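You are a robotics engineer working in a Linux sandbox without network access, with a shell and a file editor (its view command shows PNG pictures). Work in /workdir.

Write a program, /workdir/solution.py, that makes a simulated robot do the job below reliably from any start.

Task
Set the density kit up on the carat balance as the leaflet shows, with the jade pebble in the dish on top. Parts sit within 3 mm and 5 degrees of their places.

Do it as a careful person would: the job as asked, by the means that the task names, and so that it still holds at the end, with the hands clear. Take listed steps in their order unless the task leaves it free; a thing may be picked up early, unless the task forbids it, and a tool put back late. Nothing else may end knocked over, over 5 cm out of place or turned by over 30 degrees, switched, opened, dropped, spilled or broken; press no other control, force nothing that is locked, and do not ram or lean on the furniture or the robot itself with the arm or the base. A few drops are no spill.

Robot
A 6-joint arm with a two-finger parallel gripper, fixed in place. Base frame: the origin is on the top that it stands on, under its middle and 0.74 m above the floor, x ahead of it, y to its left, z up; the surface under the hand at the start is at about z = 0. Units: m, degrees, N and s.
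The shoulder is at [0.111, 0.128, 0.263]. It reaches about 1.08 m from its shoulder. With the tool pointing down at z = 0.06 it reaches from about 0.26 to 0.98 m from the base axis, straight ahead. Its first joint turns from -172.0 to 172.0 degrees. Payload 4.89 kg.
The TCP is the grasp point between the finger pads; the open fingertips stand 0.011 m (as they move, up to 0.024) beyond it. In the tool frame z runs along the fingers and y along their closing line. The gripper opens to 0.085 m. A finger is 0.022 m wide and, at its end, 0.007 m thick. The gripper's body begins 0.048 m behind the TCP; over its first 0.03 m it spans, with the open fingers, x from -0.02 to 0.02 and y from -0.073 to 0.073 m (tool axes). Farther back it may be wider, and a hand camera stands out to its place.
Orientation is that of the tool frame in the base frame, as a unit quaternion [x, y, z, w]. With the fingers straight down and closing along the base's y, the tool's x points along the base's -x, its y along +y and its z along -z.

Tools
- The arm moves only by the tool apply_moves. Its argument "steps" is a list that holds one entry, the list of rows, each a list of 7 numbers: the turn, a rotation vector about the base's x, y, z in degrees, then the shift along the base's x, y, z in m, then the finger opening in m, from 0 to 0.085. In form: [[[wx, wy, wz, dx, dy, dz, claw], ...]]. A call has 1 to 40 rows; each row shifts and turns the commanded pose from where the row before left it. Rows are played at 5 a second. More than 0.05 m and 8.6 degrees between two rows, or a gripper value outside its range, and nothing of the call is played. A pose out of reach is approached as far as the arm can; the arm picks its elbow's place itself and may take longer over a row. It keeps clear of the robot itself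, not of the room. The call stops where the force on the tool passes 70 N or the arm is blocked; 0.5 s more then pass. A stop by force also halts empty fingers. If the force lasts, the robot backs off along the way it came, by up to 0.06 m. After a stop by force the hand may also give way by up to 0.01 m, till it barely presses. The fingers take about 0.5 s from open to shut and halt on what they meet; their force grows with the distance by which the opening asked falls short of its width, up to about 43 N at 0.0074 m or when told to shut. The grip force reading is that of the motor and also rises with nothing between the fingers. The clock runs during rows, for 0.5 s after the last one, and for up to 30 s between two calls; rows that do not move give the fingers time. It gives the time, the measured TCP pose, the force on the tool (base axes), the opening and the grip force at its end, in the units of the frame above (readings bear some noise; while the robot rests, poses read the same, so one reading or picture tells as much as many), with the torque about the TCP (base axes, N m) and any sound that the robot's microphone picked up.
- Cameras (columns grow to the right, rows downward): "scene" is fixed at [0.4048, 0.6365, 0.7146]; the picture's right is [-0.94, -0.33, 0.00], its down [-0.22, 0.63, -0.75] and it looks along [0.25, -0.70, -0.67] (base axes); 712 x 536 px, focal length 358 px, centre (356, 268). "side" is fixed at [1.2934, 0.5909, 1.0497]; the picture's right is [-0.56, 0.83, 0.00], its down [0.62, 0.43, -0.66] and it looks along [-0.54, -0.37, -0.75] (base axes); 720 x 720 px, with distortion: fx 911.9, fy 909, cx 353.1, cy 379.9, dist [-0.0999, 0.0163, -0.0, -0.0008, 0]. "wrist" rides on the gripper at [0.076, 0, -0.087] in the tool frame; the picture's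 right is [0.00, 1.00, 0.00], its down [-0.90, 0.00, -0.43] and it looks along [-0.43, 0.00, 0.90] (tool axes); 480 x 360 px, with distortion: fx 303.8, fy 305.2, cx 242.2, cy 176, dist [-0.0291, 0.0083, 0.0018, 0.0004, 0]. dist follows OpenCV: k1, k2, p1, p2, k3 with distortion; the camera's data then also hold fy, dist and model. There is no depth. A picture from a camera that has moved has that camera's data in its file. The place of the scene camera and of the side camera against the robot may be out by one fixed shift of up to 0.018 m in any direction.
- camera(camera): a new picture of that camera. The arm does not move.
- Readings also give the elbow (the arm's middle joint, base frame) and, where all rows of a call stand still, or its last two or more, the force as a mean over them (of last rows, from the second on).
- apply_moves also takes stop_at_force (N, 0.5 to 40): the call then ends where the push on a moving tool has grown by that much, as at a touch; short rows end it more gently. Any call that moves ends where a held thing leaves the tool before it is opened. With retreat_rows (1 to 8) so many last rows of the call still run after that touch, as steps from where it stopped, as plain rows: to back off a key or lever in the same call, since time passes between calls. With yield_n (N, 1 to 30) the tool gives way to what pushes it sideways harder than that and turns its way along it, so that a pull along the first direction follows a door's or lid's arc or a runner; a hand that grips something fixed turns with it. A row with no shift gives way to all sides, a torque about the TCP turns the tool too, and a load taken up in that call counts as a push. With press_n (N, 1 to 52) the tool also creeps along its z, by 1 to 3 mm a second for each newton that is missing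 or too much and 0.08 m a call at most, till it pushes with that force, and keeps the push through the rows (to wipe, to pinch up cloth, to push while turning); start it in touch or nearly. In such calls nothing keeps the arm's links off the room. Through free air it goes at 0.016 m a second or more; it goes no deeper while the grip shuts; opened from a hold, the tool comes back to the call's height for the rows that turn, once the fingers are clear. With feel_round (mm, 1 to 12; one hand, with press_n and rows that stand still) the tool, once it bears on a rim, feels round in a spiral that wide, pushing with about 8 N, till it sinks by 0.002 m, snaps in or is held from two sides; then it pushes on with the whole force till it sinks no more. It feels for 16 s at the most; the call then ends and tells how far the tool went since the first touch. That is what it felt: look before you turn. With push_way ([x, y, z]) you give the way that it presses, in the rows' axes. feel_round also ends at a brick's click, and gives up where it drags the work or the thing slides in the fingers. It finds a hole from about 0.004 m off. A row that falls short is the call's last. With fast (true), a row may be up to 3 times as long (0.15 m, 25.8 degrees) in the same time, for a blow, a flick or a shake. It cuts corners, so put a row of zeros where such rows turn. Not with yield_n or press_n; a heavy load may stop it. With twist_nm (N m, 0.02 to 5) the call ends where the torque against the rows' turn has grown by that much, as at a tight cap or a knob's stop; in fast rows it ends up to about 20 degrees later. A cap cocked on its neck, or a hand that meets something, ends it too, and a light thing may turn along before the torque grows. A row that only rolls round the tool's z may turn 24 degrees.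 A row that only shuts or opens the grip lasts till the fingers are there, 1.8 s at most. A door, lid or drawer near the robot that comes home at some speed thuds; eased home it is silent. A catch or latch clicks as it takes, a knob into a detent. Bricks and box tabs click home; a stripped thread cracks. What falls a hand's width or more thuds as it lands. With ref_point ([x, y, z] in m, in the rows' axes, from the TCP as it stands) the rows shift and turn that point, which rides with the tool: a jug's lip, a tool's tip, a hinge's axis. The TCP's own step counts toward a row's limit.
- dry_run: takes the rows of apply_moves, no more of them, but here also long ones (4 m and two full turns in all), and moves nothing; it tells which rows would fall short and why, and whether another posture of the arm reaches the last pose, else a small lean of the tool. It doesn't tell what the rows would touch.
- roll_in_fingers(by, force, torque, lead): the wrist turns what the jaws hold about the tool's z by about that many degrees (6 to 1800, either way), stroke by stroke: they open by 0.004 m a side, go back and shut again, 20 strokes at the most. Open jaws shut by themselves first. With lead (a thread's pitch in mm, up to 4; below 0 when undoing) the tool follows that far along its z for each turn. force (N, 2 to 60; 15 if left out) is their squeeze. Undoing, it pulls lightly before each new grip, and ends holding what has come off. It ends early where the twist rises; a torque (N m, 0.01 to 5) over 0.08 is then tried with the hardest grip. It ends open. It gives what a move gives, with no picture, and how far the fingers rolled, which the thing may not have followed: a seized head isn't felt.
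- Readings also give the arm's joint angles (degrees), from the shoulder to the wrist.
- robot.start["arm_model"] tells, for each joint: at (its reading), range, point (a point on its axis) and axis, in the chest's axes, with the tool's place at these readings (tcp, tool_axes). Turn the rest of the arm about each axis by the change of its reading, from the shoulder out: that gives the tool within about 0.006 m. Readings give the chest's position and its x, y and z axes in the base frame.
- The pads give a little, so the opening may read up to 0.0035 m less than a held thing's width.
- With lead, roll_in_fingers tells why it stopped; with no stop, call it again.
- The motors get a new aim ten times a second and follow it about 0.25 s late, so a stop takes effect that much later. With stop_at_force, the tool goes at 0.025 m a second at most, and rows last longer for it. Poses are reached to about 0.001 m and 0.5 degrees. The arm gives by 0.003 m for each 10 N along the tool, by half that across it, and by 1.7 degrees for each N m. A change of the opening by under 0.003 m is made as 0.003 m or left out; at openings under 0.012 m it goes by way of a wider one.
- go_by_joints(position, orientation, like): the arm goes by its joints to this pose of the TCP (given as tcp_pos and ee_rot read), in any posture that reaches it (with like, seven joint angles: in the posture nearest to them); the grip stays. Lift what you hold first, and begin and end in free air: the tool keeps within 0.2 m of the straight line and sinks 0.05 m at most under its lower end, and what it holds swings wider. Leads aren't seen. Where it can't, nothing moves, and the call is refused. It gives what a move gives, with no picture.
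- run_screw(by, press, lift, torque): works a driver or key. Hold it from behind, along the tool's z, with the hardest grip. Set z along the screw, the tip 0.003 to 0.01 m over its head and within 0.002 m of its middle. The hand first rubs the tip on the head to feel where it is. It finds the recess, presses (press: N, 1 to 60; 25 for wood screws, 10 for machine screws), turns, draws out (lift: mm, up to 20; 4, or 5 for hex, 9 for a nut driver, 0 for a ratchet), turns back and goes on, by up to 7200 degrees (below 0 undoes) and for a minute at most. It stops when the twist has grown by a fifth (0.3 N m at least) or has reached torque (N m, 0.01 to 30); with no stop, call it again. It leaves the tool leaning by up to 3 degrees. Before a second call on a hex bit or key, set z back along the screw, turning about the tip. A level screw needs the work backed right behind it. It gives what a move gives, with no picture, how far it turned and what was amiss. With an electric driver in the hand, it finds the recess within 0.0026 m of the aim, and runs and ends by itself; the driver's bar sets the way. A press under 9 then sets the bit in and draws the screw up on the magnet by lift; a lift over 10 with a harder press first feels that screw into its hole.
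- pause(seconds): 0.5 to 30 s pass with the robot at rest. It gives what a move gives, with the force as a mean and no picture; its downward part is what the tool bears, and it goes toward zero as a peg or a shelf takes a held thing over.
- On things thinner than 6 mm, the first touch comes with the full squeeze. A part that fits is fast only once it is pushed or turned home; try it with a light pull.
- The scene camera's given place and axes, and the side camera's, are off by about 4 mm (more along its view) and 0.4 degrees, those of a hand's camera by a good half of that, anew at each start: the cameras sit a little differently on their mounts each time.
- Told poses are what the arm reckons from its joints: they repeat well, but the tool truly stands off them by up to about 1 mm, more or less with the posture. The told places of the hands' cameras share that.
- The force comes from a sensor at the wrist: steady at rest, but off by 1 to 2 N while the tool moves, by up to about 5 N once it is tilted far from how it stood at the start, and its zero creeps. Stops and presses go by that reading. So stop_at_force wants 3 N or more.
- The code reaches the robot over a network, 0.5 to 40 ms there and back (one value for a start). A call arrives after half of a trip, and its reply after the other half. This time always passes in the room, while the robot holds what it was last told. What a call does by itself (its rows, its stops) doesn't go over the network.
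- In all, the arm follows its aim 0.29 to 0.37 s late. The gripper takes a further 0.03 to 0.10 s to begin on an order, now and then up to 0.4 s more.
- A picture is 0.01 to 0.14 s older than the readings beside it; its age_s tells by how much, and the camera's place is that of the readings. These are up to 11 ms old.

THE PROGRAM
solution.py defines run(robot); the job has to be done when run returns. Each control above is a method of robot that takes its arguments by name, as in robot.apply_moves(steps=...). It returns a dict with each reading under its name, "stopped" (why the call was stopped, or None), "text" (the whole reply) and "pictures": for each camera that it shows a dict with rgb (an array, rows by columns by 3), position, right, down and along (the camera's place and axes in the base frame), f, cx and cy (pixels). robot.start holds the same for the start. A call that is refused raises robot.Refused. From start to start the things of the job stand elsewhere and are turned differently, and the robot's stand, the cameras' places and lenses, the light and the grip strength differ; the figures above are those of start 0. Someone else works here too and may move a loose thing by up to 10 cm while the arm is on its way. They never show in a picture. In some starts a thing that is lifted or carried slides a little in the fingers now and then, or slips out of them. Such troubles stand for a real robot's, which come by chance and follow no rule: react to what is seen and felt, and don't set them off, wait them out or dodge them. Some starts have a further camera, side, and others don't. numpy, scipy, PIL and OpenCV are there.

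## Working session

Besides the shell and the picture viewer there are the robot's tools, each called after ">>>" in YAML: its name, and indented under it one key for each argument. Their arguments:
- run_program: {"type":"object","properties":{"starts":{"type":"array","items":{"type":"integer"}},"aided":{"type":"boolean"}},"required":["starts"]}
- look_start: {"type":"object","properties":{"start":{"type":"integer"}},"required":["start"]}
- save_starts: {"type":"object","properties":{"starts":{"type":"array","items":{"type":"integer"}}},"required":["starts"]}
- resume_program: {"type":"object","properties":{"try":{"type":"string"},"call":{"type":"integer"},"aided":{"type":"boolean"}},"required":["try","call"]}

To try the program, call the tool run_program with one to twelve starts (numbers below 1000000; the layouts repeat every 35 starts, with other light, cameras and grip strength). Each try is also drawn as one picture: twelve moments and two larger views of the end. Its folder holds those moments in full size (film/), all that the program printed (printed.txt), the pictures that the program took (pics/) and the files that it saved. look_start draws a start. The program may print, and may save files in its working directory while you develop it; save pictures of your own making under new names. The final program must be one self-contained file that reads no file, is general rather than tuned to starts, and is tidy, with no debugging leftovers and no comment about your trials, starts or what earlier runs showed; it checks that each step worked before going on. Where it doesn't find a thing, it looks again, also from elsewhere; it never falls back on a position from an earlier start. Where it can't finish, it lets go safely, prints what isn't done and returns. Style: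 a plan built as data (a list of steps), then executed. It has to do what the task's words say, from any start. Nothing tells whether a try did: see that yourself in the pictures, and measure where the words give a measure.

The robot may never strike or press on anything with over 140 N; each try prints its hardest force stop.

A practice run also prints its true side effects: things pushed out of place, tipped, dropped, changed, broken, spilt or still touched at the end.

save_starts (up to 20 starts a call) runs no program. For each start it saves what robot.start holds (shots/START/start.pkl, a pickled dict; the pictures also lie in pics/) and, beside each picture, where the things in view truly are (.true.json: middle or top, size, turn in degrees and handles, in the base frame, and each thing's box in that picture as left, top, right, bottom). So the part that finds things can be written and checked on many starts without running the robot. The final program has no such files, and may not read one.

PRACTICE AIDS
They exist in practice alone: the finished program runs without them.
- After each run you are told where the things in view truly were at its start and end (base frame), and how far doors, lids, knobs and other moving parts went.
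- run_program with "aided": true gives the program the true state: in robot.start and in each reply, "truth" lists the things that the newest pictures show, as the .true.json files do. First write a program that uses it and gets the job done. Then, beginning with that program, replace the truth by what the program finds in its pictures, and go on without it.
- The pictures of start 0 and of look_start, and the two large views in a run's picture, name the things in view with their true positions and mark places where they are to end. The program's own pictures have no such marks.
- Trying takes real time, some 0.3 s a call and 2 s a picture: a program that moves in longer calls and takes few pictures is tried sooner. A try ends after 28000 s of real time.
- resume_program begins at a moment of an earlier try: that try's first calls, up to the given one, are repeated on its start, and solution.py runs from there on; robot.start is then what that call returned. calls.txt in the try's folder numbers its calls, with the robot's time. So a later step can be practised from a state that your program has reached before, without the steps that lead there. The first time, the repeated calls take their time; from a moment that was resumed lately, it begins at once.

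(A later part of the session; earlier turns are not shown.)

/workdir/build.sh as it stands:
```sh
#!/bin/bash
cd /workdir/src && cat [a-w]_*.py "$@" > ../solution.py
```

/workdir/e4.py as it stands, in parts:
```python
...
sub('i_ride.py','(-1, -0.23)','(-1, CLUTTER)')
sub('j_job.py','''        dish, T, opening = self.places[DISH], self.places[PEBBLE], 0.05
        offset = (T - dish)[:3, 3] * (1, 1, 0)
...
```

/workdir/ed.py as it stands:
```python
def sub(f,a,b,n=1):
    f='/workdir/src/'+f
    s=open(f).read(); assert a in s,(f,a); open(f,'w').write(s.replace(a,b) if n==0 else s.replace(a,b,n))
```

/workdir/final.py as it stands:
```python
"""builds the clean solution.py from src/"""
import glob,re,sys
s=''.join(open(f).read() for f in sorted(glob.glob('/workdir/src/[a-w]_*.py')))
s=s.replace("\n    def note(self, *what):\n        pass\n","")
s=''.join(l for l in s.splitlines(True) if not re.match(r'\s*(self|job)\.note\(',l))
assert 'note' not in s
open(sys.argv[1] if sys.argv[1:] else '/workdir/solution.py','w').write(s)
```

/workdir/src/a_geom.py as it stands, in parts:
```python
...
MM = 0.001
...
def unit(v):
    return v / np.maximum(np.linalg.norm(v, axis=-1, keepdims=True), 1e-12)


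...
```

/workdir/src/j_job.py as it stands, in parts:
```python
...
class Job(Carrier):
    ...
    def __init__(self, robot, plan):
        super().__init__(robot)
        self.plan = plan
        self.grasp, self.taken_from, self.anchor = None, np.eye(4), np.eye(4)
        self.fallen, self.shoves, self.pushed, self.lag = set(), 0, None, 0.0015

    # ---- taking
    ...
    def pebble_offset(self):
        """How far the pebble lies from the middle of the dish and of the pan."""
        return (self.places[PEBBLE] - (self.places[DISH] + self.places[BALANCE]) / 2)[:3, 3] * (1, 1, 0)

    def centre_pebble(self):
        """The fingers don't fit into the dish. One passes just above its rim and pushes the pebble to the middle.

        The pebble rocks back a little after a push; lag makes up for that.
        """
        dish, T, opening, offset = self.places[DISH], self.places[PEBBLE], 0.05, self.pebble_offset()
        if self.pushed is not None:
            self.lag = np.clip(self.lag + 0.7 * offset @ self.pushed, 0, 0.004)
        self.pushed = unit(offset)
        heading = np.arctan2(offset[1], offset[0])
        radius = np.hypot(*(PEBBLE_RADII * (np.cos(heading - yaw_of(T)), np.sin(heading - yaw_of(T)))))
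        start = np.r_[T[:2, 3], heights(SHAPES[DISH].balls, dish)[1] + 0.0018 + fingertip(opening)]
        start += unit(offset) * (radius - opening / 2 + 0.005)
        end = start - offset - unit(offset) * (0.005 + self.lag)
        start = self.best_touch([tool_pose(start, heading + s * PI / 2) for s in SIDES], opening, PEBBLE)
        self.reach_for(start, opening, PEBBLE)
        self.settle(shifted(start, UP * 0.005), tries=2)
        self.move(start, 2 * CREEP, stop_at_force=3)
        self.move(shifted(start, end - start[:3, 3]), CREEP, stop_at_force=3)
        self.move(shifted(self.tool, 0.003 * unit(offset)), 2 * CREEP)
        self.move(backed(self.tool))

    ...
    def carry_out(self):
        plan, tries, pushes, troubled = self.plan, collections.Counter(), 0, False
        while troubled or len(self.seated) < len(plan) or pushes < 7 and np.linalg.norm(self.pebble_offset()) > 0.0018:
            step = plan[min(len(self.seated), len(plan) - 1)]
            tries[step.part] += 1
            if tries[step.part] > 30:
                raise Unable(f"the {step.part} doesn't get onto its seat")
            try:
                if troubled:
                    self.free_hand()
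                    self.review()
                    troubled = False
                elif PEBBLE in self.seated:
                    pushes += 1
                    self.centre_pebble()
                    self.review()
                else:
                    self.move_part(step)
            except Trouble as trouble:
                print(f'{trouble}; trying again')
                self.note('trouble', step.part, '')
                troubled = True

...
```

```bash
cd /workdir && ls runs/036_start245 runs/036_start245/pics | head -30; for d in runs/036_*; do echo $d; grep "seated" $d/notes.txt | tail -8 | grep -E "pebble|dish" | cut -c1-130; done
```

```text
runs/036_start245:
calls.txt
film
film.png
log.pkl
moves.txt
notes.txt
pics
printed.txt
solution.py

runs/036_start245/pics:
000_scene.json
000_scene.png
000_side.json
000_side.png
000_wrist.json
000_wrist.png
004_wrist.json
004_wrist.png
008_wrist.json
008_wrist.png
011_wrist.json
011_wrist.png
015_wrist.json
015_wrist.png
019_wrist.json
019_wrist.png
022_wrist.json
022_wrist.png
runs/036_start245
[88|248] seated pebble s1.00 n1.5 c1.0 [596.8 -15.3 218.8] y-158.4 t0.0 [3.3 0.3 0.1]
[92|264] seated pebble s1.00 n1.5 c1.0 [597.9 -14.8 219. ] y-158.4 t0.0 [2.2 0.5 0.1]
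[96|272] seated dish s0.79 n2.4 c1.0 [600.1 -14.8 205.5] y-14.9 t0.4 [0.4 0.  0.4]
[96|272] seated pebble s1.00 n2.0 c1.0 [598.  -14.6 219.5] y-167.1 t0.0 [2.1 1.  0.1]
runs/036_start246
[84|232] seated pebble s1.00 n1.5 c1.0 [602.  -66.7 220.6] y127.8 t0.0 [2.6 1.1 0.1]
[88|249] seated pebble s1.00 n1.5 c1.0 [600.2 -65.3 220.5] y126.5 t0.0 [0.3 1.1 0.1]
[92|257] seated dish s0.71 n2.3 c1.0 [600.2 -65.5 206.6] y0.2 t0.6 [0.5 0.2 0.6]
[92|257] seated pebble s1.00 n2.0 c1.0 [600.5 -64.4 221.5] y120.5 t0.0 [0.7 2.  0.1]
runs/036_start247
[96|275] seated pebble s1.00 n1.5 c1.0 [501.4 -67.4 221.3] y-176.7 t0.0 [3.  1.1 0.1]
[100|292] seated pebble s1.00 n1.5 c1.0 [498.1 -65.5 220.2] y-164.2 t0.0 [1.9 0.  0.1]
[104|300] seated dish s0.71 n2.3 c1.0 [498.8 -65.1 207.2] y-29.8 t0.3 [1.1 0.  0.3]
[104|300] seated pebble s1.00 n2.0 c1.0 [498.2 -65.2 221.6] y-170.4 t0.0 [1.7 1.4 0.1]
runs/036_start248
[84|240] seated pebble s1.00 n1.5 c1.0 [597.5 -68.9 220.6] y161.7 t0.0 [5.3 0.4 0.1]
[88|256] seated pebble s1.00 n1.5 c1.0 [599.5 -65.8 221.6] y166.4 t0.0 [1.7 1.4 0.1]
[92|264] seated dish s0.80 n2.3 c1.0 [600.2 -65.1 207.5] y-0.3 t0.6 [0.6 0.2 0.5]
[92|264] seated pebble s1.00 n2.0 c1.0 [599.1 -65.  221.7] y169.5 t0.0 [1.4 1.5 0.1]
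runs/036_start249
[72|208] seated dish s0.77 n1.8 c1.0 [600.  -65.2 206.4] y-30.4 t0.5 [0.4 0.3 0.5]
[84|244] seated pebble s1.00 n1.5 c1.0 [599.4 -64.7 220.2] y-145.2 t0.0 [0.9 1.1 0.1]
[88|252] seated dish s0.78 n2.3 c1.0 [600.5 -65.3 206.2] y-30.4 t0.2 [0.4 0.  0.3]
[88|252] seated pebble s1.00 n2.0 c1.0 [599.7 -64.3 220.7] y-139.3 t0.0 [1.  1.6 0.1]
runs/036_start250
[96|272] seated pebble s1.00 n1.5 c1.0 [607.3 -17.3 220.2] y136.3 t0.0 [7.3 1.  0. ]
[100|289] seated pebble s1.00 n1.5 c1.0 [600.3 -14.6 219.8] y134.6 t0.0 [0.7 0.5 0. ]
[104|297] seated dish s0.84 n2.3 c1.0 [601.1 -15.4 206.5] y-29.9 t0.4 [0.9 0.3 0.4]
[104|297] seated pebble s1.00 n2.0 c1.0 [600.1 -14.1 221.1] y137.0 t0.0 [1.2 1.8 0. ]
runs/036_start251
[97|269] seated pebble s1.00 n1.5 c1.0 [597.2 -18.2 220.4] y176.9 t0.0 [4.  0.4 0.1]
[101|286] seated pebble s1.00 n1.5 c1.0 [598.8 -16.8 222. ] y162.4 t0.0 [1.9 2.1 0.1]
[105|294] seated dish s0.82 n2.3 c1.0 [599.7 -16.2 207.3] y-14.6 t0.4 [1.  0.4 0.4]
[105|294] seated pebble s1.00 n2.0 c1.0 [599.1 -16.5 222.1] y154.3 t0.0 [1.5 2.1 0.1]
runs/036_start253
[92|255] seated pebble s1.00 n1.5 c1.0 [ 131.6 -551.1  221.2] y115.9 t0.0 [4.2 2.  0.1]
[96|271] seated pebble s1.00 n1.5 c1.0 [ 135.2 -551.   221.8] y122.7 t0.0 [1.1 2.6 0.1]
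[100|279] seated dish s0.62 n2.3 c1.0 [ 135.3 -550.6  206.3] y-119.8 t1.6 [0.5 0.2 1.5]
[100|279] seated pebble s1.00 n2.0 c1.0 [ 136.2 -551.   221.3] y128.3 t0.0 [1.2 2.2 0.1]
runs/036_start254
[84|238] seated pebble s1.00 n1.5 c1.0 [551.   30.7 220.5] y165.2 t0.0 [3.8 1.  0.1]
[88|254] seated pebble s1.00 n1.5 c1.0 [548.7  34.6 220.4] y170.4 t0.0 [1.2 0.9 0.1]
[92|262] seated dish s0.77 n2.3 c1.0 [549.   33.4 206.7] y-15.4 t0.3 [1.3 0.2 0.3]
[92|262] seated pebble s1.00 n2.0 c1.0 [548.5  35.2 221.7] y167.9 t0.0 [1.7 2.2 0.1]
runs/036_start255
[84|237] seated pebble s1.00 n1.5 c1.0 [502.3  30.8 220.4] y-174.9 t0.0 [4.8 0.9 0.1]
[88|254] seated pebble s1.00 n1.5 c1.0 [500.4  34.  220. ] y-171.0 t0.0 [1.1 0.5 0.1]
[92|262] seated dish s0.76 n2.3 c1.0 [500.5  33.8 206.7] y-44.5 t0.5 [1.4 0.2 0.4]
[92|262] seated pebble s1.00 n2.0 c1.0 [500.2  34.3 220.9] y-173.0 t0.0 [0.7 1.4 0.1]
runs/036_start256
[92|262] seated pebble s1.00 n1.5 c1.0 [ 546.3 -115.   219.7] y-140.6 t0.0 [3.2 1.  0.1]
[96|279] seated pebble s1.00 n1.5 c1.0 [ 548.1 -115.7  218.7] y58.2 t0.0 [1.7 0.  0.1]
[100|287] seated dish s0.80 n2.4 c1.0 [ 549.1 -114.8  205.5] y-44.5 t0.1 [0.6 0.1 0.2]
[100|287] seated pebble s1.00 n2.0 c1.0 [ 548.3 -115.2  219.7] y45.5 t0.0 [1.3 1.1 0.1]
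runs/036_start257
[92|275] seated pebble s1.00 n1.5 c1.0 [547.  -14.4 221.4] y-174.3 t0.0 [2.4 1.1 0.2]
[96|291] seated pebble s1.00 n1.5 c1.0 [547.6 -13.4 221.9] y-178.5 t0.0 [2.2 1.6 0.2]
[100|299] seated dish s0.81 n2.3 c1.0 [548.7 -13.1 207.6] y-29.4 t0.6 [1.4 0.3 0.4]
[100|299] seated pebble s1.00 n2.0 c1.0 [548.  -13.4 221.9] y-167.9 t0.0 [1.9 1.5 0.2]
```

```bash
cd /workdir && cat > /tmp/e6.py <<'EOF'
import sys; sys.path.insert(0,'/workdir')
from ed import sub
sub('j_job.py','''        plan, tries, pushes, troubled = self.plan, collections.Counter(), 0, False
        while troubled or len(self.seated) < len(plan) or pushes < 7 and np.linalg.norm(self.pebble_offset()) > 0.0018:
''','''        """Works through the plan. After a trouble, the hand is freed and the parts are checked before it goes on."""
        plan, tries, troubled = self.plan, collections.Counter(), False
        while troubled or len(self.seated) < len(plan) or self.pebble_off_centre():
''')
sub('j_job.py','''                    pushes += 1
''','')
sub('j_job.py','''    def centre_pebble(self):''','''    def pebble_off_centre(self):
        """Whether another push is worth it; the bar sinks a little with each push."""
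        return self.nudges < 8 and np.linalg.norm(self.pebble_offset()) > (1.2 + 0.12 * self.nudges) * MM

    def centre_pebble(self):''')
sub('j_job.py','''        self.pushed = unit(offset)
''','''        self.pushed, self.nudges = unit(offset), self.nudges + 1
''')
sub('j_job.py','''        self.fallen, self.shoves, self.pushed, self.lag = set(), 0, None, 0.0015
''','''        self.fallen, self.shoves = set(), 0
        self.nudges, self.pushed, self.lag = 0, None, 0.0015
''')
sub('j_job.py','the bar sinks a little with each push','a little more is put up with after each')
EOF
python /tmp/e6.py && ./build.sh x_debug.py && python -c "import solution"
```

```text
(no output)
```

>>> run_program:
  starts: [258,259,260,261,262,263,264,265,266,267,268,269]

```text
start 258: the program ran to its end; ended at 885 s after 510 calls; force stops 0; side effects: none; picture: runs/037_start258/film.png
truly, at the start (base frame, m): weighing frame middle [0.825, -0.062, 0.072], turned 167.0 degrees; beaker bridge middle [0.778, 0.023, 0.018], turned 108.0 degrees; density cup middle [0.932, 0.117, 0.035], turned 163.0 degrees; basket hanger middle [0.223, -0.183, 0.012], turned -101.0 degrees; weighing dish middle [0.416, 0.107, 0.011], turned 109.0 degrees; jade pebble middle [0.392, -0.027, 0.008], turned -140.0 degrees; carat balance middle [0.6, -0.033, 0.04], turned 180.0 degrees; hanger rest middle [0.386, -0.217, 0.056], turned 172.0 degrees
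truly, at the end (base frame, m): weighing frame middle [0.599, -0.065, 0.138], turned 180.0 degrees; beaker bridge middle [0.6, -0.065, 0.08], turned 0.0 degrees; density cup middle [0.599, -0.065, 0.128], turned 148.0 degrees; basket hanger middle [0.599, -0.065, 0.162], turned -180.0 degrees; weighing dish middle [0.599, -0.065, 0.218], turned 83.0 degrees; jade pebble middle [0.599, -0.065, 0.228], turned -148.0 degrees; carat balance middle [0.6, -0.033, 0.04], turned 180.0 degrees; hanger rest middle [0.386, -0.217, 0.056], turned 172.0 degrees; leaflet middle [0.686, -0.364, 0.133], turned -175.0 degrees
the cup can't be seen in the same place any more; trying again
[65|172] event hanger at [ 0. 18. 61.] w0.006 o0.032 lean 30 cost 2.4 regrasp 94
[74|203] event hanger at [ 0. 18. 76.] w0.006 o0.032 lean 45 cost 4.2 regrasp 0
the arm stopped on its way (stopped in row 10: the held thing left the tool; the commanded pose is now the measured one); trying again
[96|274] event dish slipped [0.469 0.009 0.079]
The density kit is set up, with the pebble in the dish.

start 259: the program ran to its end; ended at 644 s after 364 calls; force stops 0; side effects: none; picture: runs/037_start259/film.png
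truly, at the start (base frame, m): weighing frame middle [0.785, -0.053, 0.072], turned 148.0 degrees; beaker bridge middle [0.722, 0.063, 0.018], turned 7.0 degrees; density cup middle [0.94, 0.184, 0.035], turned -172.0 degrees; basket hanger middle [0.325, -0.108, 0.012], turned -178.0 degrees; weighing dish middle [0.389, 0.195, 0.011], turned 12.0 degrees; jade pebble middle [0.281, 0.16, 0.008], turned -168.0 degrees
truly, at the end (base frame, m): weighing frame middle [0.55, -0.015, 0.138], turned -180.0 degrees; beaker bridge middle [0.549, -0.015, 0.08], turned 0.0 degrees; density cup middle [0.55, -0.015, 0.128], turned 171.0 degrees; basket hanger middle [0.551, -0.015, 0.162], turned -180.0 degrees; weighing dish middle [0.55, -0.015, 0.218], turned -22.0 degrees; jade pebble middle [0.549, -0.014, 0.228], turned 167.0 degrees; carat balance middle [0.55, 0.017, 0.04], turned -180.0 degrees; hanger rest middle [0.293, 0.004, 0.056], turned -176.0 degrees; leaflet middle [0.661, -0.254, 0.133], turned -180.0 degrees
[52|147] event hanger at [ 0. 18. 76.] w0.006 o0.032 lean 45 cost 4.2 regrasp 0
The density kit is set up, with the pebble in the dish.

start 260: the program ran to its end; ended at 609 s after 376 calls; force stops 0; side effects: none; picture: runs/037_start260/film.png
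truly, at the start (base frame, m): weighing frame middle [0.325, -0.201, 0.072], turned -25.0 degrees; beaker bridge middle [0.285, -0.297, 0.018], turned 71.0 degrees; density cup middle [0.422, -0.154, 0.035], turned -125.0 degrees; basket hanger middle [0.671, -0.61, 0.053], turned -166.0 degrees; weighing dish middle [0.595, -0.542, 0.011], turned -149.0 degrees; jade pebble middle [0.654, -0.655, 0.008], turned -37.0 degrees; carat balance middle [0.483, -0.366, 0.04], turned -45.0 degrees; leaflet middle [0.736, -0.225, 0.133], turned -47.0 degrees
truly, at the end (base frame, m): weighing frame middle [0.505, -0.343, 0.138], turned -45.0 degrees; beaker bridge middle [0.506, -0.344, 0.08], turned 135.0 degrees; density cup middle [0.506, -0.344, 0.128], turned -133.0 degrees; basket hanger middle [0.505, -0.343, 0.162], turned 135.0 degrees; weighing dish middle [0.504, -0.342, 0.218], turned -136.0 degrees; jade pebble middle [0.505, -0.344, 0.228], turned 15.0 degrees; carat balance middle [0.483, -0.366, 0.04], turned -45.0 degrees; hanger rest middle [0.682, -0.477, 0.056], turned -45.0 degrees; leaflet middle [0.736, -0.225, 0.133], turned -47.0 degrees
[33|88] event bridge not in: 0.0002 0.0025 1.5
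the dish can't be seen in the same place any more; trying again
The density kit is set up, with the pebble in the dish.

start 261: the program ran to its end; ended at 638 s after 367 calls; force stops 0; side effects: none; picture: runs/037_start261/film.png
truly, at the start (base frame, m): weighing frame middle [0.604, -0.53, 0.072], turned 161.0 degrees; beaker bridge middle [0.665, -0.449, 0.018], turned -127.0 degrees; density cup middle [0.544, -0.614, 0.035], turned 129.0 degrees; basket hanger middle [0.31, -0.135, 0.053], turned 139.0 degrees; weighing dish middle [0.42, -0.176, 0.011], turned -49.0 degrees; jade pebble middle [0.384, -0.119, 0.008], turned 135.0 degrees; leaflet middle [0.254, -0.527, 0.133], turned 139.0 degrees; hanger rest middle [0.308, -0.23, 0.056], turned 135.0 degrees; carat balance middle [0.507, -0.341, 0.04], turned 135.0 degrees; sample bag middle [-0.058, -0.277, 0.01], turned 129.0 degrees
truly, at the end (base frame, m): weighing frame middle [0.485, -0.364, 0.138], turned 135.0 degrees; beaker bridge middle [0.485, -0.364, 0.08], turned -45.0 degrees; density cup middle [0.485, -0.365, 0.128], turned 141.0 degrees; basket hanger middle [0.484, -0.365, 0.162], turned 135.0 degrees; weighing dish middle [0.484, -0.365, 0.218], turned -69.0 degrees; jade pebble middle [0.484, -0.364, 0.228], turned 113.0 degrees; carat balance middle [0.507, -0.341, 0.04], turned 135.0 degrees; leaflet middle [0.254, -0.527, 0.133], turned 139.0 degrees; hanger rest middle [0.308, -0.23, 0.056], turned 135.0 degrees
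the bridge can't be seen in the same place any more; trying again
The density kit is set up, with the pebble in the dish.

start 262: the program ran to its end; ended at 622 s after 359 calls; force stops 0; side effects: none; picture: runs/037_start262/film.png
truly, at the start (base frame, m): weighing frame middle [0.782, 0.13, 0.072], turned -163.0 degrees; beaker bridge middle [0.777, 0.245, 0.018], turned 156.0 degrees; density cup middle [0.938, 0.033, 0.035], turned -71.0 degrees; basket hanger middle [0.439, 0.057, 0.065], turned -86.0 degrees; weighing dish middle [0.552, 0.304, 0.011], turned 152.0 degrees; jade pebble middle [0.281, 0.238, 0.008], turned -118.0 degrees; sample bag middle [0.155, -0.237, 0.01], turned 174.0 degrees; hanger rest middle [0.375, 0.067, 0.056], turned -163.0 degrees; sample bag middle [0.03, -0.245, 0.01], turned -173.0 degrees
truly, at the end (base frame, m): weighing frame middle [0.6, 0.085, 0.138], turned -180.0 degrees; beaker bridge middle [0.6, 0.085, 0.08], turned 180.0 degrees; density cup middle [0.6, 0.086, 0.128], turned -76.0 degrees; basket hanger middle [0.6, 0.085, 0.162], turned 0.0 degrees; weighing dish middle [0.601, 0.085, 0.218], turned 124.0 degrees; jade pebble middle [0.6, 0.085, 0.228], turned -99.0 degrees; carat balance middle [0.6, 0.118, 0.04], turned -180.0 degrees; hanger rest middle [0.375, 0.067, 0.056], turned -163.0 degrees; leaflet middle [0.723, -0.211, 0.133], turned 180.0 degrees
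The density kit is set up, with the pebble in the dish.

start 263: the program ran to its end; ended at 555 s after 337 calls; force stops 0; side effects: none; picture: runs/037_start263/film.png
truly, at the start (base frame, m): weighing frame middle [0.72, -0.001, 0.072], turned 169.0 degrees; beaker bridge middle [0.815, 0.239, 0.018], turned -148.0 degrees; density cup middle [0.792, 0.095, 0.035], turned 67.0 degrees; basket hanger middle [0.329, 0.268, 0.053], turned -4.0 degrees; weighing dish middle [0.704, 0.298, 0.011], turned -126.0 degrees; jade pebble middle [0.299, 0.256, 0.008], turned -142.0 degrees; leaflet middle [0.652, -0.185, 0.133], turned -169.0 degrees; carat balance middle [0.55, 0.117, 0.04], turned 180.0 degrees
truly, at the end (base frame, m): weighing frame middle [0.55, 0.085, 0.138], turned 180.0 degrees; beaker bridge middle [0.55, 0.085, 0.08], turned 179.0 degrees; density cup middle [0.55, 0.085, 0.128], turned 59.0 degrees; basket hanger middle [0.55, 0.085, 0.162], turned 0.0 degrees; weighing dish middle [0.55, 0.085, 0.218], turned -152.0 degrees; jade pebble middle [0.549, 0.086, 0.228], turned -169.0 degrees; carat balance middle [0.55, 0.117, 0.04], turned 180.0 degrees; hanger rest middle [0.33, 0.055, 0.056], turned 180.0 degrees; leaflet middle [0.652, -0.185, 0.133], turned -169.0 degrees
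The density kit is set up, with the pebble in the dish.

start 264: the program ran to its end; ended at 632 s after 358 calls; force stops 0; side effects: none; picture: runs/037_start264/film.png
truly, at the start (base frame, m): weighing frame middle [0.722, -0.136, 0.072], turned -172.0 degrees; beaker bridge middle [0.717, 0.038, 0.018], turned -93.0 degrees; density cup middle [0.705, -0.052, 0.035], turned -78.0 degrees; basket hanger middle [0.453, 0.131, 0.053], turned 177.0 degrees; weighing dish middle [0.335, 0.08, 0.011], turned -173.0 degrees; jade pebble middle [0.181, 0.038, 0.008], turned 172.0 degrees
truly, at the end (base frame, m): weighing frame middle [0.501, -0.065, 0.138], turned 180.0 degrees; beaker bridge middle [0.5, -0.065, 0.08], turned 0.0 degrees; density cup middle [0.5, -0.065, 0.128], turned -99.0 degrees; basket hanger middle [0.501, -0.065, 0.162], turned 180.0 degrees; weighing dish middle [0.501, -0.065, 0.218], turned 172.0 degrees; jade pebble middle [0.5, -0.065, 0.228], turned 134.0 degrees; carat balance middle [0.5, -0.032, 0.04], turned -180.0 degrees; hanger rest middle [0.28, -0.095, 0.056], turned 180.0 degrees; leaflet middle [0.633, -0.362, 0.133], turned -180.0 degrees
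The density kit is set up, with the pebble in the dish.

start 265: the program ran to its end; ended at 690 s after 407 calls; force stops 0; side effects: none; picture: runs/037_start265/film.png
truly, at the start (base frame, m): weighing frame middle [0.633, -0.475, 0.072], turned 123.0 degrees; beaker bridge middle [0.767, -0.433, 0.018], turned 86.0 degrees; density cup middle [0.569, -0.588, 0.035], turned 178.0 degrees; basket hanger middle [0.416, -0.164, 0.053], turned 91.0 degrees; weighing dish middle [0.409, -0.005, 0.011], turned -52.0 degrees; jade pebble middle [0.365, -0.086, 0.008], turned 147.0 degrees; carat balance middle [0.507, -0.341, 0.04], turned 135.0 degrees; hanger rest middle [0.309, -0.19, 0.056], turned 138.0 degrees; leaflet middle [0.311, -0.592, 0.133], turned 128.0 degrees
truly, at the end (base frame, m): weighing frame middle [0.484, -0.365, 0.138], turned 135.0 degrees; beaker bridge middle [0.484, -0.364, 0.08], turned 135.0 degrees; density cup middle [0.485, -0.364, 0.128], turned -178.0 degrees; basket hanger middle [0.485, -0.365, 0.162], turned 135.0 degrees; weighing dish middle [0.485, -0.365, 0.218], turned -76.0 degrees; jade pebble middle [0.485, -0.364, 0.228], turned -177.0 degrees; carat balance middle [0.507, -0.341, 0.04], turned 135.0 degrees; leaflet middle [0.311, -0.592, 0.133], turned 128.0 degrees; hanger rest middle [0.309, -0.19, 0.056], turned 138.0 degrees
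the arm stopped on its way (stopped in row 14: the held thing left the tool; the commanded pose is now the measured one); trying again
[29|77] event bridge slipped [ 0.59  -0.467  0.094]
the arm stopped on its way (stopped in row 9: the held thing left the tool; the commanded pose is now the measured one); trying again
[76|210] event dish slipped [ 0.409 -0.005  0.014]
The density kit is set up, with the pebble in the dish.

start 266: the program ran to its end; ended at 573 s after 329 calls; force stops 0; side effects: none; picture: runs/037_start266/film.png
truly, at the start (base frame, m): weighing frame middle [0.825, 0.032, 0.072], turned 157.0 degrees; beaker bridge middle [0.821, 0.141, 0.018], turned -43.0 degrees; density cup middle [0.908, -0.064, 0.035], turned -31.0 degrees; basket hanger middle [0.344, 0.169, 0.053], turned -111.0 degrees; weighing dish middle [0.314, -0.189, 0.011], turned -179.0 degrees; jade pebble middle [0.23, 0.121, 0.008], turned -137.0 degrees; leaflet middle [0.614, -0.277, 0.133], turned 171.0 degrees; carat balance middle [0.55, 0.017, 0.04], turned 180.0 degrees; hanger rest middle [0.33, -0.045, 0.056], turned 180.0 degrees
truly, at the end (base frame, m): weighing frame middle [0.55, -0.015, 0.138], turned -180.0 degrees; beaker bridge middle [0.55, -0.015, 0.08], turned 0.0 degrees; density cup middle [0.55, -0.014, 0.128], turned -40.0 degrees; basket hanger middle [0.55, -0.015, 0.162], turned -180.0 degrees; weighing dish middle [0.549, -0.014, 0.218], turned -129.0 degrees; jade pebble middle [0.548, -0.014, 0.228], turned -174.0 degrees; carat balance middle [0.55, 0.017, 0.04], turned 180.0 degrees; hanger rest middle [0.33, -0.045, 0.056], turned 180.0 degrees; leaflet middle [0.614, -0.277, 0.133], turned 171.0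 degrees
The density kit is set up, with the pebble in the dish.

start 267: the program ran to its end; ended at 638 s after 374 calls; force stops 0; side effects: none; picture: runs/037_start267/film.png
truly, at the start (base frame, m): weighing frame middle [0.745, -0.014, 0.072], turned -165.0 degrees; beaker bridge middle [0.699, 0.169, 0.018], turned 173.0 degrees; density cup middle [0.873, 0.045, 0.035], turned 67.0 degrees; basket hanger middle [0.312, 0.107, 0.053], turned 48.0 degrees; weighing dish middle [0.485, 0.245, 0.011], turned -152.0 degrees; jade pebble middle [0.223, 0.239, 0.008], turned -161.0 degrees; leaflet middle [0.503, -0.264, 0.133], turned -176.0 degrees
truly, at the end (base frame, m): weighing frame middle [0.5, 0.035, 0.138], turned 180.0 degrees; beaker bridge middle [0.5, 0.035, 0.08], turned -180.0 degrees; density cup middle [0.5, 0.035, 0.128], turned 64.0 degrees; basket hanger middle [0.5, 0.035, 0.162], turned 0.0 degrees; weighing dish middle [0.499, 0.036, 0.218], turned 176.0 degrees; jade pebble middle [0.499, 0.035, 0.228], turned 178.0 degrees; carat balance middle [0.5, 0.068, 0.04], turned 180.0 degrees; hanger rest middle [0.28, 0.005, 0.056], turned 180.0 degrees; leaflet middle [0.503, -0.264, 0.133], turned -176.0 degrees
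[33|89] event bridge not in: 0.0007 0.0049 0.2
the dish can't be seen in the same place any more; trying again
The density kit is set up, with the pebble in the dish.

start 268: the program ran to its end; ended at 631 s after 369 calls; force stops 0; side effects: none; picture: runs/037_start268/film.png
truly, at the start (base frame, m): weighing frame middle [0.138, 0.354, 0.072], turned 119.0 degrees; beaker bridge middle [0.285, 0.388, 0.018], turned 6.0 degrees; density cup middle [0.338, 0.211, 0.035], turned -24.0 degrees; basket hanger middle [0.213, 0.775, 0.053], turned -78.0 degrees; weighing dish middle [0.234, 0.907, 0.011], turned -111.0 degrees; jade pebble middle [0.263, 0.818, 0.008], turned 92.0 degrees; carat balance middle [0.168, 0.55, 0.04], turned 90.0 degrees
truly, at the end (base frame, m): weighing frame middle [0.135, 0.55, 0.138], turned 90.0 degrees; beaker bridge middle [0.135, 0.549, 0.08], turned 90.0 degrees; density cup middle [0.135, 0.55, 0.128], turned 35.0 degrees; basket hanger middle [0.136, 0.549, 0.162], turned -90.0 degrees; weighing dish middle [0.135, 0.55, 0.218], turned -111.0 degrees; jade pebble middle [0.136, 0.551, 0.228], turned 103.0 degrees; leaflet middle [-0.115, 0.481, 0.133], turned 99.0 degrees; carat balance middle [0.168, 0.55, 0.04], turned 90.0 degrees; hanger rest middle [0.105, 0.77, 0.056], turned 90.0 degrees
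The density kit is set up, with the pebble in the dish.

start 269: the program ran to its end; ended at 575 s after 323 calls; force stops 0; side effects: none; picture: runs/037_start269/film.png
truly, at the start (base frame, m): weighing frame middle [0.776, -0.013, 0.072], turned 165.0 degrees; beaker bridge middle [0.756, 0.239, 0.018], turned -84.0 degrees; density cup middle [0.743, 0.067, 0.035], turned 13.0 degrees; basket hanger middle [0.403, -0.072, 0.053], turned -112.0 degrees; weighing dish middle [0.312, 0.242, 0.011], turned -49.0 degrees; jade pebble middle [0.241, 0.158, 0.008], turned -155.0 degrees; carat balance middle [0.55, 0.067, 0.04], turned 180.0 degrees; leaflet middle [0.587, -0.261, 0.133], turned -179.0 degrees; hanger rest middle [0.327, -0.034, 0.056], turned -164.0 degrees
truly, at the end (base frame, m): weighing frame middle [0.55, 0.035, 0.138], turned 180.0 degrees; beaker bridge middle [0.55, 0.035, 0.08], turned -180.0 degrees; density cup middle [0.55, 0.035, 0.128], turned 1.0 degrees; basket hanger middle [0.55, 0.035, 0.162], turned 0.0 degrees; weighing dish middle [0.55, 0.035, 0.218], turned -79.0 degrees; jade pebble middle [0.55, 0.035, 0.228], turned -160.0 degrees; carat balance middle [0.55, 0.068, 0.04], turned 180.0 degrees; leaflet middle [0.587, -0.261, 0.133], turned -179.0 degrees; hanger rest middle [0.327, -0.034, 0.056], turned -164.0 degrees
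The density kit is set up, with the pebble in the dish.
```

```bash
cd /workdir; for d in runs/037_*; do echo -n "$(grep -c 'seated pebble' $d/notes.txt) "; done
```

```text
4 3 3 3 4 3 4 3 3 3 5 3 
```

>>> run_program:
  starts: [270,271,272,273,274,275,276,277,279,292,293,294]

```text
start 270: the program ran to its end; ended at 569 s after 337 calls; force stops 0; side effects: none; picture: runs/038_start270/film.png
truly, at the start (base frame, m): weighing frame middle [0.026, -0.855, 0.072], turned 121.0 degrees; beaker bridge middle [0.173, -0.806, 0.018], turned 129.0 degrees; density cup middle [0.292, -0.726, 0.035], turned 58.0 degrees; basket hanger middle [0.233, -0.405, 0.053], turned 19.0 degrees; weighing dish middle [0.182, -0.412, 0.011], turned 15.0 degrees; jade pebble middle [0.31, -0.325, 0.008], turned 104.0 degrees; carat balance middle [0.117, -0.6, 0.04], turned 90.0 degrees; leaflet middle [-0.182, -0.539, 0.133], turned 85.0 degrees; hanger rest middle [0.055, -0.38, 0.056], turned 90.0 degrees
truly, at the end (base frame, m): weighing frame middle [0.085, -0.6, 0.138], turned 91.0 degrees; beaker bridge middle [0.085, -0.6, 0.08], turned 90.0 degrees; density cup middle [0.085, -0.601, 0.128], turned 34.0 degrees; basket hanger middle [0.084, -0.6, 0.162], turned 91.0 degrees; weighing dish middle [0.084, -0.599, 0.218], turned 3.0 degrees; jade pebble middle [0.086, -0.599, 0.228], turned 126.0 degrees; carat balance middle [0.117, -0.6, 0.04], turned 90.0 degrees; leaflet middle [-0.182, -0.539, 0.133], turned 85.0 degrees; hanger rest middle [0.055, -0.38, 0.056], turned 90.0 degrees
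The density kit is set up, with the pebble in the dish.

start 271: the program ran to its end; ended at 676 s after 403 calls; force stops 0; side effects: none; picture: runs/038_start271/film.png
truly, at the start (base frame, m): weighing frame middle [0.706, -0.009, 0.072], turned -156.0 degrees; beaker bridge middle [0.848, 0.094, 0.018], turned -121.0 degrees; density cup middle [0.719, 0.237, 0.035], turned 115.0 degrees; basket hanger middle [0.222, 0.248, 0.053], turned 68.0 degrees; weighing dish middle [0.326, 0.177, 0.011], turned -129.0 degrees; jade pebble middle [0.247, 0.215, 0.008], turned -136.0 degrees; leaflet middle [0.447, -0.222, 0.133], turned -170.0 degrees; carat balance middle [0.5, 0.067, 0.04], turned 180.0 degrees; hanger rest middle [0.28, 0.005, 0.056], turned 180.0 degrees
truly, at the end (base frame, m): weighing frame middle [0.5, 0.035, 0.138], turned 180.0 degrees; beaker bridge middle [0.5, 0.035, 0.08], turned -180.0 degrees; density cup middle [0.501, 0.035, 0.128], turned 100.0 degrees; basket hanger middle [0.5, 0.035, 0.162], turned 0.0 degrees; weighing dish middle [0.5, 0.035, 0.218], turned -151.0 degrees; jade pebble middle [0.5, 0.034, 0.228], turned -124.0 degrees; carat balance middle [0.5, 0.068, 0.04], turned -180.0 degrees; hanger rest middle [0.28, 0.005, 0.056], turned 180.0 degrees; leaflet middle [0.447, -0.222, 0.133], turned -170.0 degrees
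the cup can't be seen in the same place any more; trying again
The density kit is set up, with the pebble in the dish.

start 272: the program ran to its end; ended at 608 s after 358 calls; force stops 0; side effects: none; picture: runs/038_start272/film.png
truly, at the start (base frame, m): weighing frame middle [0.755, -0.161, 0.072], turned 169.0 degrees; beaker bridge middle [0.764, -0.014, 0.018], turned -101.0 degrees; density cup middle [0.808, 0.1, 0.035], turned -104.0 degrees; basket hanger middle [0.446, 0.204, 0.053], turned 40.0 degrees; weighing dish middle [0.364, 0.059, 0.011], turned 7.0 degrees; jade pebble middle [0.223, -0.01, 0.008], turned -143.0 degrees; leaflet middle [0.644, -0.32, 0.133], turned 179.0 degrees; hanger rest middle [0.33, -0.045, 0.056], turned 180.0 degrees; carat balance middle [0.55, 0.017, 0.04], turned 180.0 degrees
truly, at the end (base frame, m): weighing frame middle [0.55, -0.015, 0.138], turned 180.0 degrees; beaker bridge middle [0.55, -0.015, 0.08], turned -180.0 degrees; density cup middle [0.55, -0.015, 0.128], turned -118.0 degrees; basket hanger middle [0.55, -0.015, 0.162], turned 0.0 degrees; weighing dish middle [0.55, -0.015, 0.218], turned -2.0 degrees; jade pebble middle [0.549, -0.015, 0.228], turned -166.0 degrees; carat balance middle [0.55, 0.017, 0.04], turned -180.0 degrees; hanger rest middle [0.33, -0.045, 0.056], turned 180.0 degrees; leaflet middle [0.644, -0.32, 0.133], turned 179.0 degrees
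[33|86] event bridge not in: 0.0007 0.0022 2.1
The density kit is set up, with the pebble in the dish.

start 273: the program ran to its end; ended at 871 s after 509 calls; force stops 0; side effects: none; picture: runs/038_start273/film.png
truly, at the start (base frame, m): weighing frame middle [0.777, -0.182, 0.072], turned -147.0 degrees; beaker bridge middle [0.813, -0.065, 0.018], turned -153.0 degrees; density cup middle [0.971, 0.024, 0.035], turned -21.0 degrees; basket hanger middle [0.458, -0.037, 0.053], turned -89.0 degrees; weighing dish middle [0.441, 0.072, 0.011], turned -71.0 degrees; jade pebble middle [0.261, -0.128, 0.008], turned -171.0 degrees; carat balance middle [0.6, -0.083, 0.04], turned 180.0 degrees; leaflet middle [0.518, -0.376, 0.133], turned 169.0 degrees; hanger rest middle [0.38, -0.145, 0.056], turned 180.0 degrees
truly, at the end (base frame, m): weighing frame middle [0.6, -0.115, 0.138], turned 180.0 degrees; beaker bridge middle [0.601, -0.115, 0.08], turned 180.0 degrees; density cup middle [0.6, -0.115, 0.128], turned -38.0 degrees; basket hanger middle [0.6, -0.115, 0.162], turned 0.0 degrees; weighing dish middle [0.599, -0.115, 0.218], turned -44.0 degrees; jade pebble middle [0.598, -0.115, 0.228], turned -107.0 degrees; carat balance middle [0.6, -0.083, 0.04], turned -180.0 degrees; hanger rest middle [0.38, -0.145, 0.056], turned 180.0 degrees; leaflet middle [0.518, -0.376, 0.133], turned 169.0 degrees
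the arm stopped on its way (stopped in row 6: the held thing left the tool; the commanded pose is now the measured one); trying again
[29|81] event bridge slipped [ 0.756 -0.039  0.05 ]
the arm stopped on its way (stopped in row 9: the held thing left the tool; the commanded pose is now the measured one); trying again
[77|220] event dish slipped [ 0.479 -0.028  0.079]
[88|244] event dish at [ -5.  -8. -16.] w0.026 o0.052 lean 45 cost 3.7 regrasp 75
The density kit is set up, with the pebble in the dish.

start 274: the program ran to its end; ended at 597 s after 367 calls; force stops 0; side effects: none; picture: runs/038_start274/film.png
truly, at the start (base frame, m): weighing frame middle [0.83, 0.015, 0.072], turned -175.0 degrees; beaker bridge middle [0.784, 0.202, 0.018], turned -89.0 degrees; density cup middle [0.93, 0.223, 0.035], turned 168.0 degrees; basket hanger middle [0.364, 0.158, 0.053], turned 148.0 degrees; weighing dish middle [0.339, 0.292, 0.011], turned -110.0 degrees; jade pebble middle [0.289, 0.193, 0.008], turned -159.0 degrees; leaflet middle [0.723, -0.184, 0.133], turned -168.0 degrees; carat balance middle [0.6, 0.117, 0.04], turned 180.0 degrees; hanger rest middle [0.38, 0.055, 0.056], turned 180.0 degrees
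truly, at the end (base frame, m): weighing frame middle [0.6, 0.085, 0.138], turned -180.0 degrees; beaker bridge middle [0.6, 0.085, 0.08], turned -180.0 degrees; density cup middle [0.601, 0.085, 0.128], turned 165.0 degrees; basket hanger middle [0.6, 0.084, 0.162], turned -180.0 degrees; weighing dish middle [0.601, 0.084, 0.218], turned -144.0 degrees; jade pebble middle [0.599, 0.086, 0.228], turned 168.0 degrees; carat balance middle [0.6, 0.117, 0.04], turned -180.0 degrees; hanger rest middle [0.38, 0.055, 0.056], turned 180.0 degrees; leaflet middle [0.723, -0.184, 0.133], turned -168.0 degrees
the arm stopped on its way (stopped in row 8: the held thing left the tool; the commanded pose is now the measured one); trying again
[53|150] event hanger slipped [0.467 0.131 0.054]
The density kit is set up, with the pebble in the dish.

start 275: the program ran to its end; ended at 579 s after 337 calls; force stops 0; side effects: none; picture: runs/038_start275/film.png
truly, at the start (base frame, m): weighing frame middle [0.632, -0.491, 0.072], turned 130.0 degrees; beaker bridge middle [0.792, -0.324, 0.018], turned -120.0 degrees; density cup middle [0.716, -0.57, 0.035], turned 98.0 degrees; basket hanger middle [0.225, -0.157, 0.043], turned -175.0 degrees; weighing dish middle [0.466, -0.099, 0.011], turned -26.0 degrees; jade pebble middle [0.422, 0.039, 0.008], turned -164.0 degrees; hanger rest middle [0.289, -0.138, 0.056], turned 147.0 degrees; carat balance middle [0.507, -0.27, 0.04], turned 135.0 degrees
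truly, at the end (base frame, m): weighing frame middle [0.484, -0.293, 0.138], turned 135.0 degrees; beaker bridge middle [0.485, -0.293, 0.08], turned 135.0 degrees; density cup middle [0.485, -0.293, 0.128], turned 91.0 degrees; basket hanger middle [0.485, -0.294, 0.162], turned 135.0 degrees; weighing dish middle [0.485, -0.293, 0.218], turned -40.0 degrees; jade pebble middle [0.484, -0.293, 0.228], turned 152.0 degrees; carat balance middle [0.507, -0.27, 0.04], turned 135.0 degrees; hanger rest middle [0.289, -0.138, 0.056], turned 147.0 degrees; leaflet middle [0.389, -0.538, 0.133], turned 137.0 degrees
The density kit is set up, with the pebble in the dish.

start 276: the program ran to its end; ended at 526 s after 310 calls; force stops 0; side effects: none; picture: runs/038_start276/film.png
truly, at the start (base frame, m): weighing frame middle [0.112, -0.784, 0.072], turned 68.0 degrees; beaker bridge middle [0.283, -0.818, 0.018], turned -118.0 degrees; density cup middle [-0.014, -0.784, 0.035], turned -171.0 degrees; basket hanger middle [0.336, -0.382, 0.053], turned 57.0 degrees; weighing dish middle [0.299, -0.225, 0.011], turned 93.0 degrees; jade pebble middle [0.196, -0.294, 0.008], turned 122.0 degrees; hanger rest middle [0.105, -0.33, 0.056], turned 90.0 degrees; carat balance middle [0.167, -0.55, 0.04], turned 90.0 degrees
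truly, at the end (base frame, m): weighing frame middle [0.135, -0.55, 0.138], turned 90.0 degrees; beaker bridge middle [0.135, -0.55, 0.08], turned -90.0 degrees; density cup middle [0.136, -0.55, 0.128], turned -163.0 degrees; basket hanger middle [0.135, -0.55, 0.162], turned 90.0 degrees; weighing dish middle [0.135, -0.551, 0.218], turned 63.0 degrees; jade pebble middle [0.136, -0.55, 0.228], turned 122.0 degrees; carat balance middle [0.167, -0.55, 0.04], turned 90.0 degrees; hanger rest middle [0.105, -0.33, 0.056], turned 90.0 degrees; leaflet middle [-0.151, -0.447, 0.133], turned 86.0 degrees
The density kit is set up, with the pebble in the dish.

start 277: the program ran to its end; ended at 549 s after 326 calls; force stops 0; side effects: none; picture: runs/038_start277/film.png
truly, at the start (base frame, m): weighing frame middle [0.474, -0.124, 0.072], turned -45.0 degrees; beaker bridge middle [0.37, -0.182, 0.018], turned -156.0 degrees; density cup middle [0.288, -0.288, 0.035], turned -68.0 degrees; basket hanger middle [0.57, -0.627, 0.053], turned -54.0 degrees; weighing dish middle [0.735, -0.403, 0.011], turned 124.0 degrees; jade pebble middle [0.638, -0.563, 0.008], turned -23.0 degrees; leaflet middle [0.667, -0.08, 0.133], turned -43.0 degrees; glove box middle [0.343, 0.301, 0.03], turned -41.0 degrees
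truly, at the end (base frame, m): weighing frame middle [0.505, -0.343, 0.138], turned -45.0 degrees; beaker bridge middle [0.505, -0.342, 0.08], turned -45.0 degrees; density cup middle [0.506, -0.343, 0.128], turned -50.0 degrees; basket hanger middle [0.506, -0.342, 0.162], turned -45.0 degrees; weighing dish middle [0.505, -0.343, 0.218], turned 111.0 degrees; jade pebble middle [0.505, -0.343, 0.228], turned -32.0 degrees; carat balance middle [0.483, -0.366, 0.04], turned -45.0 degrees; leaflet middle [0.667, -0.08, 0.133], turned -43.0 degrees; hanger rest middle [0.682, -0.477, 0.056], turned -45.0 degrees
The density kit is set up, with the pebble in the dish.

start 279: the program ran to its end; ended at 658 s after 399 calls; force stops 0; side effects: none; picture: runs/038_start279/film.png
truly, at the start (base frame, m): weighing frame middle [-0.007, -0.798, 0.072], turned 93.0 degrees; beaker bridge middle [0.229, -0.858, 0.018], turned -148.0 degrees; density cup middle [0.089, -0.841, 0.035], turned -24.0 degrees; basket hanger middle [0.178, -0.301, 0.053], turned -64.0 degrees; weighing dish middle [0.196, -0.404, 0.011], turned 85.0 degrees; jade pebble middle [0.167, -0.265, 0.008], turned 148.0 degrees; carat balance middle [0.117, -0.6, 0.04], turned 90.0 degrees; hanger rest middle [0.055, -0.38, 0.056], turned 90.0 degrees
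truly, at the end (base frame, m): weighing frame middle [0.085, -0.6, 0.138], turned 90.0 degrees; beaker bridge middle [0.085, -0.6, 0.08], turned 90.0 degrees; density cup middle [0.085, -0.601, 0.128], turned -24.0 degrees; basket hanger middle [0.084, -0.6, 0.162], turned -90.0 degrees; weighing dish middle [0.085, -0.601, 0.218], turned 69.0 degrees; jade pebble middle [0.085, -0.599, 0.228], turned 137.0 degrees; carat balance middle [0.117, -0.6, 0.04], turned 90.0 degrees; leaflet middle [-0.18, -0.529, 0.133], turned 92.0 degrees; hanger rest middle [0.055, -0.38, 0.056], turned 90.0 degrees
the bridge can't be seen in the same place any more; trying again
The density kit is set up, with the pebble in the dish.

start 292: the program ran to its end; ended at 570 s after 326 calls; force stops 0; side effects: none; picture: runs/038_start292/film.png
truly, at the start (base frame, m): weighing frame middle [0.731, -0.031, 0.072], turned -159.0 degrees; beaker bridge middle [0.762, 0.095, 0.018], turned 157.0 degrees; density cup middle [0.885, 0.146, 0.035], turned -91.0 degrees; basket hanger middle [0.261, 0.113, 0.053], turned -104.0 degrees; weighing dish middle [0.539, 0.202, 0.011], turned 95.0 degrees; jade pebble middle [0.203, 0.145, 0.008], turned -116.0 degrees; hanger rest middle [0.337, 0.071, 0.056], turned -147.0 degrees; carat balance middle [0.55, 0.017, 0.04], turned 180.0 degrees
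truly, at the end (base frame, m): weighing frame middle [0.55, -0.015, 0.138], turned 180.0 degrees; beaker bridge middle [0.55, -0.015, 0.08], turned -180.0 degrees; density cup middle [0.549, -0.014, 0.128], turned -102.0 degrees; basket hanger middle [0.55, -0.015, 0.162], turned 180.0 degrees; weighing dish middle [0.551, -0.015, 0.218], turned 62.0 degrees; jade pebble middle [0.55, -0.013, 0.228], turned -177.0 degrees; carat balance middle [0.55, 0.018, 0.04], turned 180.0 degrees; leaflet middle [0.672, -0.28, 0.133], turned -174.0 degrees; hanger rest middle [0.337, 0.071, 0.056], turned -147.0 degrees
The density kit is set up, with the pebble in the dish.

start 293: the program ran to its end; ended at 693 s after 407 calls; force stops 0; side effects: none; picture: runs/038_start293/film.png
truly, at the start (base frame, m): weighing frame middle [0.825, -0.062, 0.072], turned 167.0 degrees; beaker bridge middle [0.778, 0.023, 0.018], turned 108.0 degrees; density cup middle [0.932, 0.117, 0.035], turned 163.0 degrees; basket hanger middle [0.223, -0.183, 0.012], turned -101.0 degrees; weighing dish middle [0.416, 0.107, 0.011], turned 109.0 degrees; jade pebble middle [0.392, -0.027, 0.008], turned -140.0 degrees; hanger rest middle [0.386, -0.217, 0.056], turned 172.0 degrees; sample bag middle [0.155, -0.387, 0.01], turned 174.0 degrees
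truly, at the end (base frame, m): weighing frame middle [0.6, -0.065, 0.138], turned -180.0 degrees; beaker bridge middle [0.6, -0.065, 0.08], turned 0.0 degrees; density cup middle [0.601, -0.065, 0.128], turned 139.0 degrees; basket hanger middle [0.6, -0.065, 0.162], turned 0.0 degrees; weighing dish middle [0.6, -0.064, 0.218], turned 95.0 degrees; jade pebble middle [0.599, -0.065, 0.228], turned -141.0 degrees; carat balance middle [0.6, -0.033, 0.04], turned -180.0 degrees; hanger rest middle [0.386, -0.217, 0.056], turned 172.0 degrees; leaflet middle [0.686, -0.364, 0.133], turned -175.0 degrees
[52|144] event hanger at [  0. -18.  62.] w0.006 o0.032 lean 30 cost 2.4 regrasp 94
[61|178] event hanger at [  0. -18.  76.] w0.006 o0.032 lean 45 cost 4.2 regrasp 0
The density kit is set up, with the pebble in the dish.

start 294: the program ran to its end; ended at 766 s after 443 calls; force stops 0; side effects: none; picture: runs/038_start294/film.png
truly, at the start (base frame, m): weighing frame middle [0.785, -0.053, 0.072], turned 148.0 degrees; beaker bridge middle [0.722, 0.063, 0.018], turned 7.0 degrees; density cup middle [0.94, 0.184, 0.035], turned -172.0 degrees; basket hanger middle [0.325, -0.108, 0.012], turned -178.0 degrees; weighing dish middle [0.389, 0.195, 0.011], turned 12.0 degrees; jade pebble middle [0.281, 0.16, 0.008], turned -168.0 degrees; carat balance middle [0.55, 0.017, 0.04], turned 180.0 degrees; leaflet middle [0.661, -0.254, 0.133], turned -180.0 degrees; hanger rest middle [0.293, 0.004, 0.056], turned -176.0 degrees
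truly, at the end (base frame, m): weighing frame middle [0.55, -0.015, 0.138], turned 180.0 degrees; beaker bridge middle [0.55, -0.015, 0.08], turned 0.0 degrees; density cup middle [0.55, -0.015, 0.128], turned 162.0 degrees; basket hanger middle [0.551, -0.015, 0.162], turned 180.0 degrees; weighing dish middle [0.55, -0.015, 0.218], turned -29.0 degrees; jade pebble middle [0.55, -0.015, 0.228], turned 168.0 degrees; carat balance middle [0.55, 0.017, 0.04], turned -180.0 degrees; hanger rest middle [0.293, 0.007, 0.056], turned -173.0 degrees; leaflet middle [0.661, -0.254, 0.133], turned -180.0 degrees
[52|140] event hanger at [ 0. 17. 76.] w0.006 o0.032 lean 45 cost 4.2 regrasp 0
the arm stopped on its way (stopped in row 16: the held thing left the tool; the commanded pose is now the measured one); trying again
[55|154] event hanger slipped [ 0.322 -0.055  0.153]
[66|178] event hanger at [ 0. 18. 74.] w0.006 o0.032 lean 45 cost 4.2 regrasp 0
the dish can't be seen in the same place any more; trying again
The density kit is set up, with the pebble in the dish.
```

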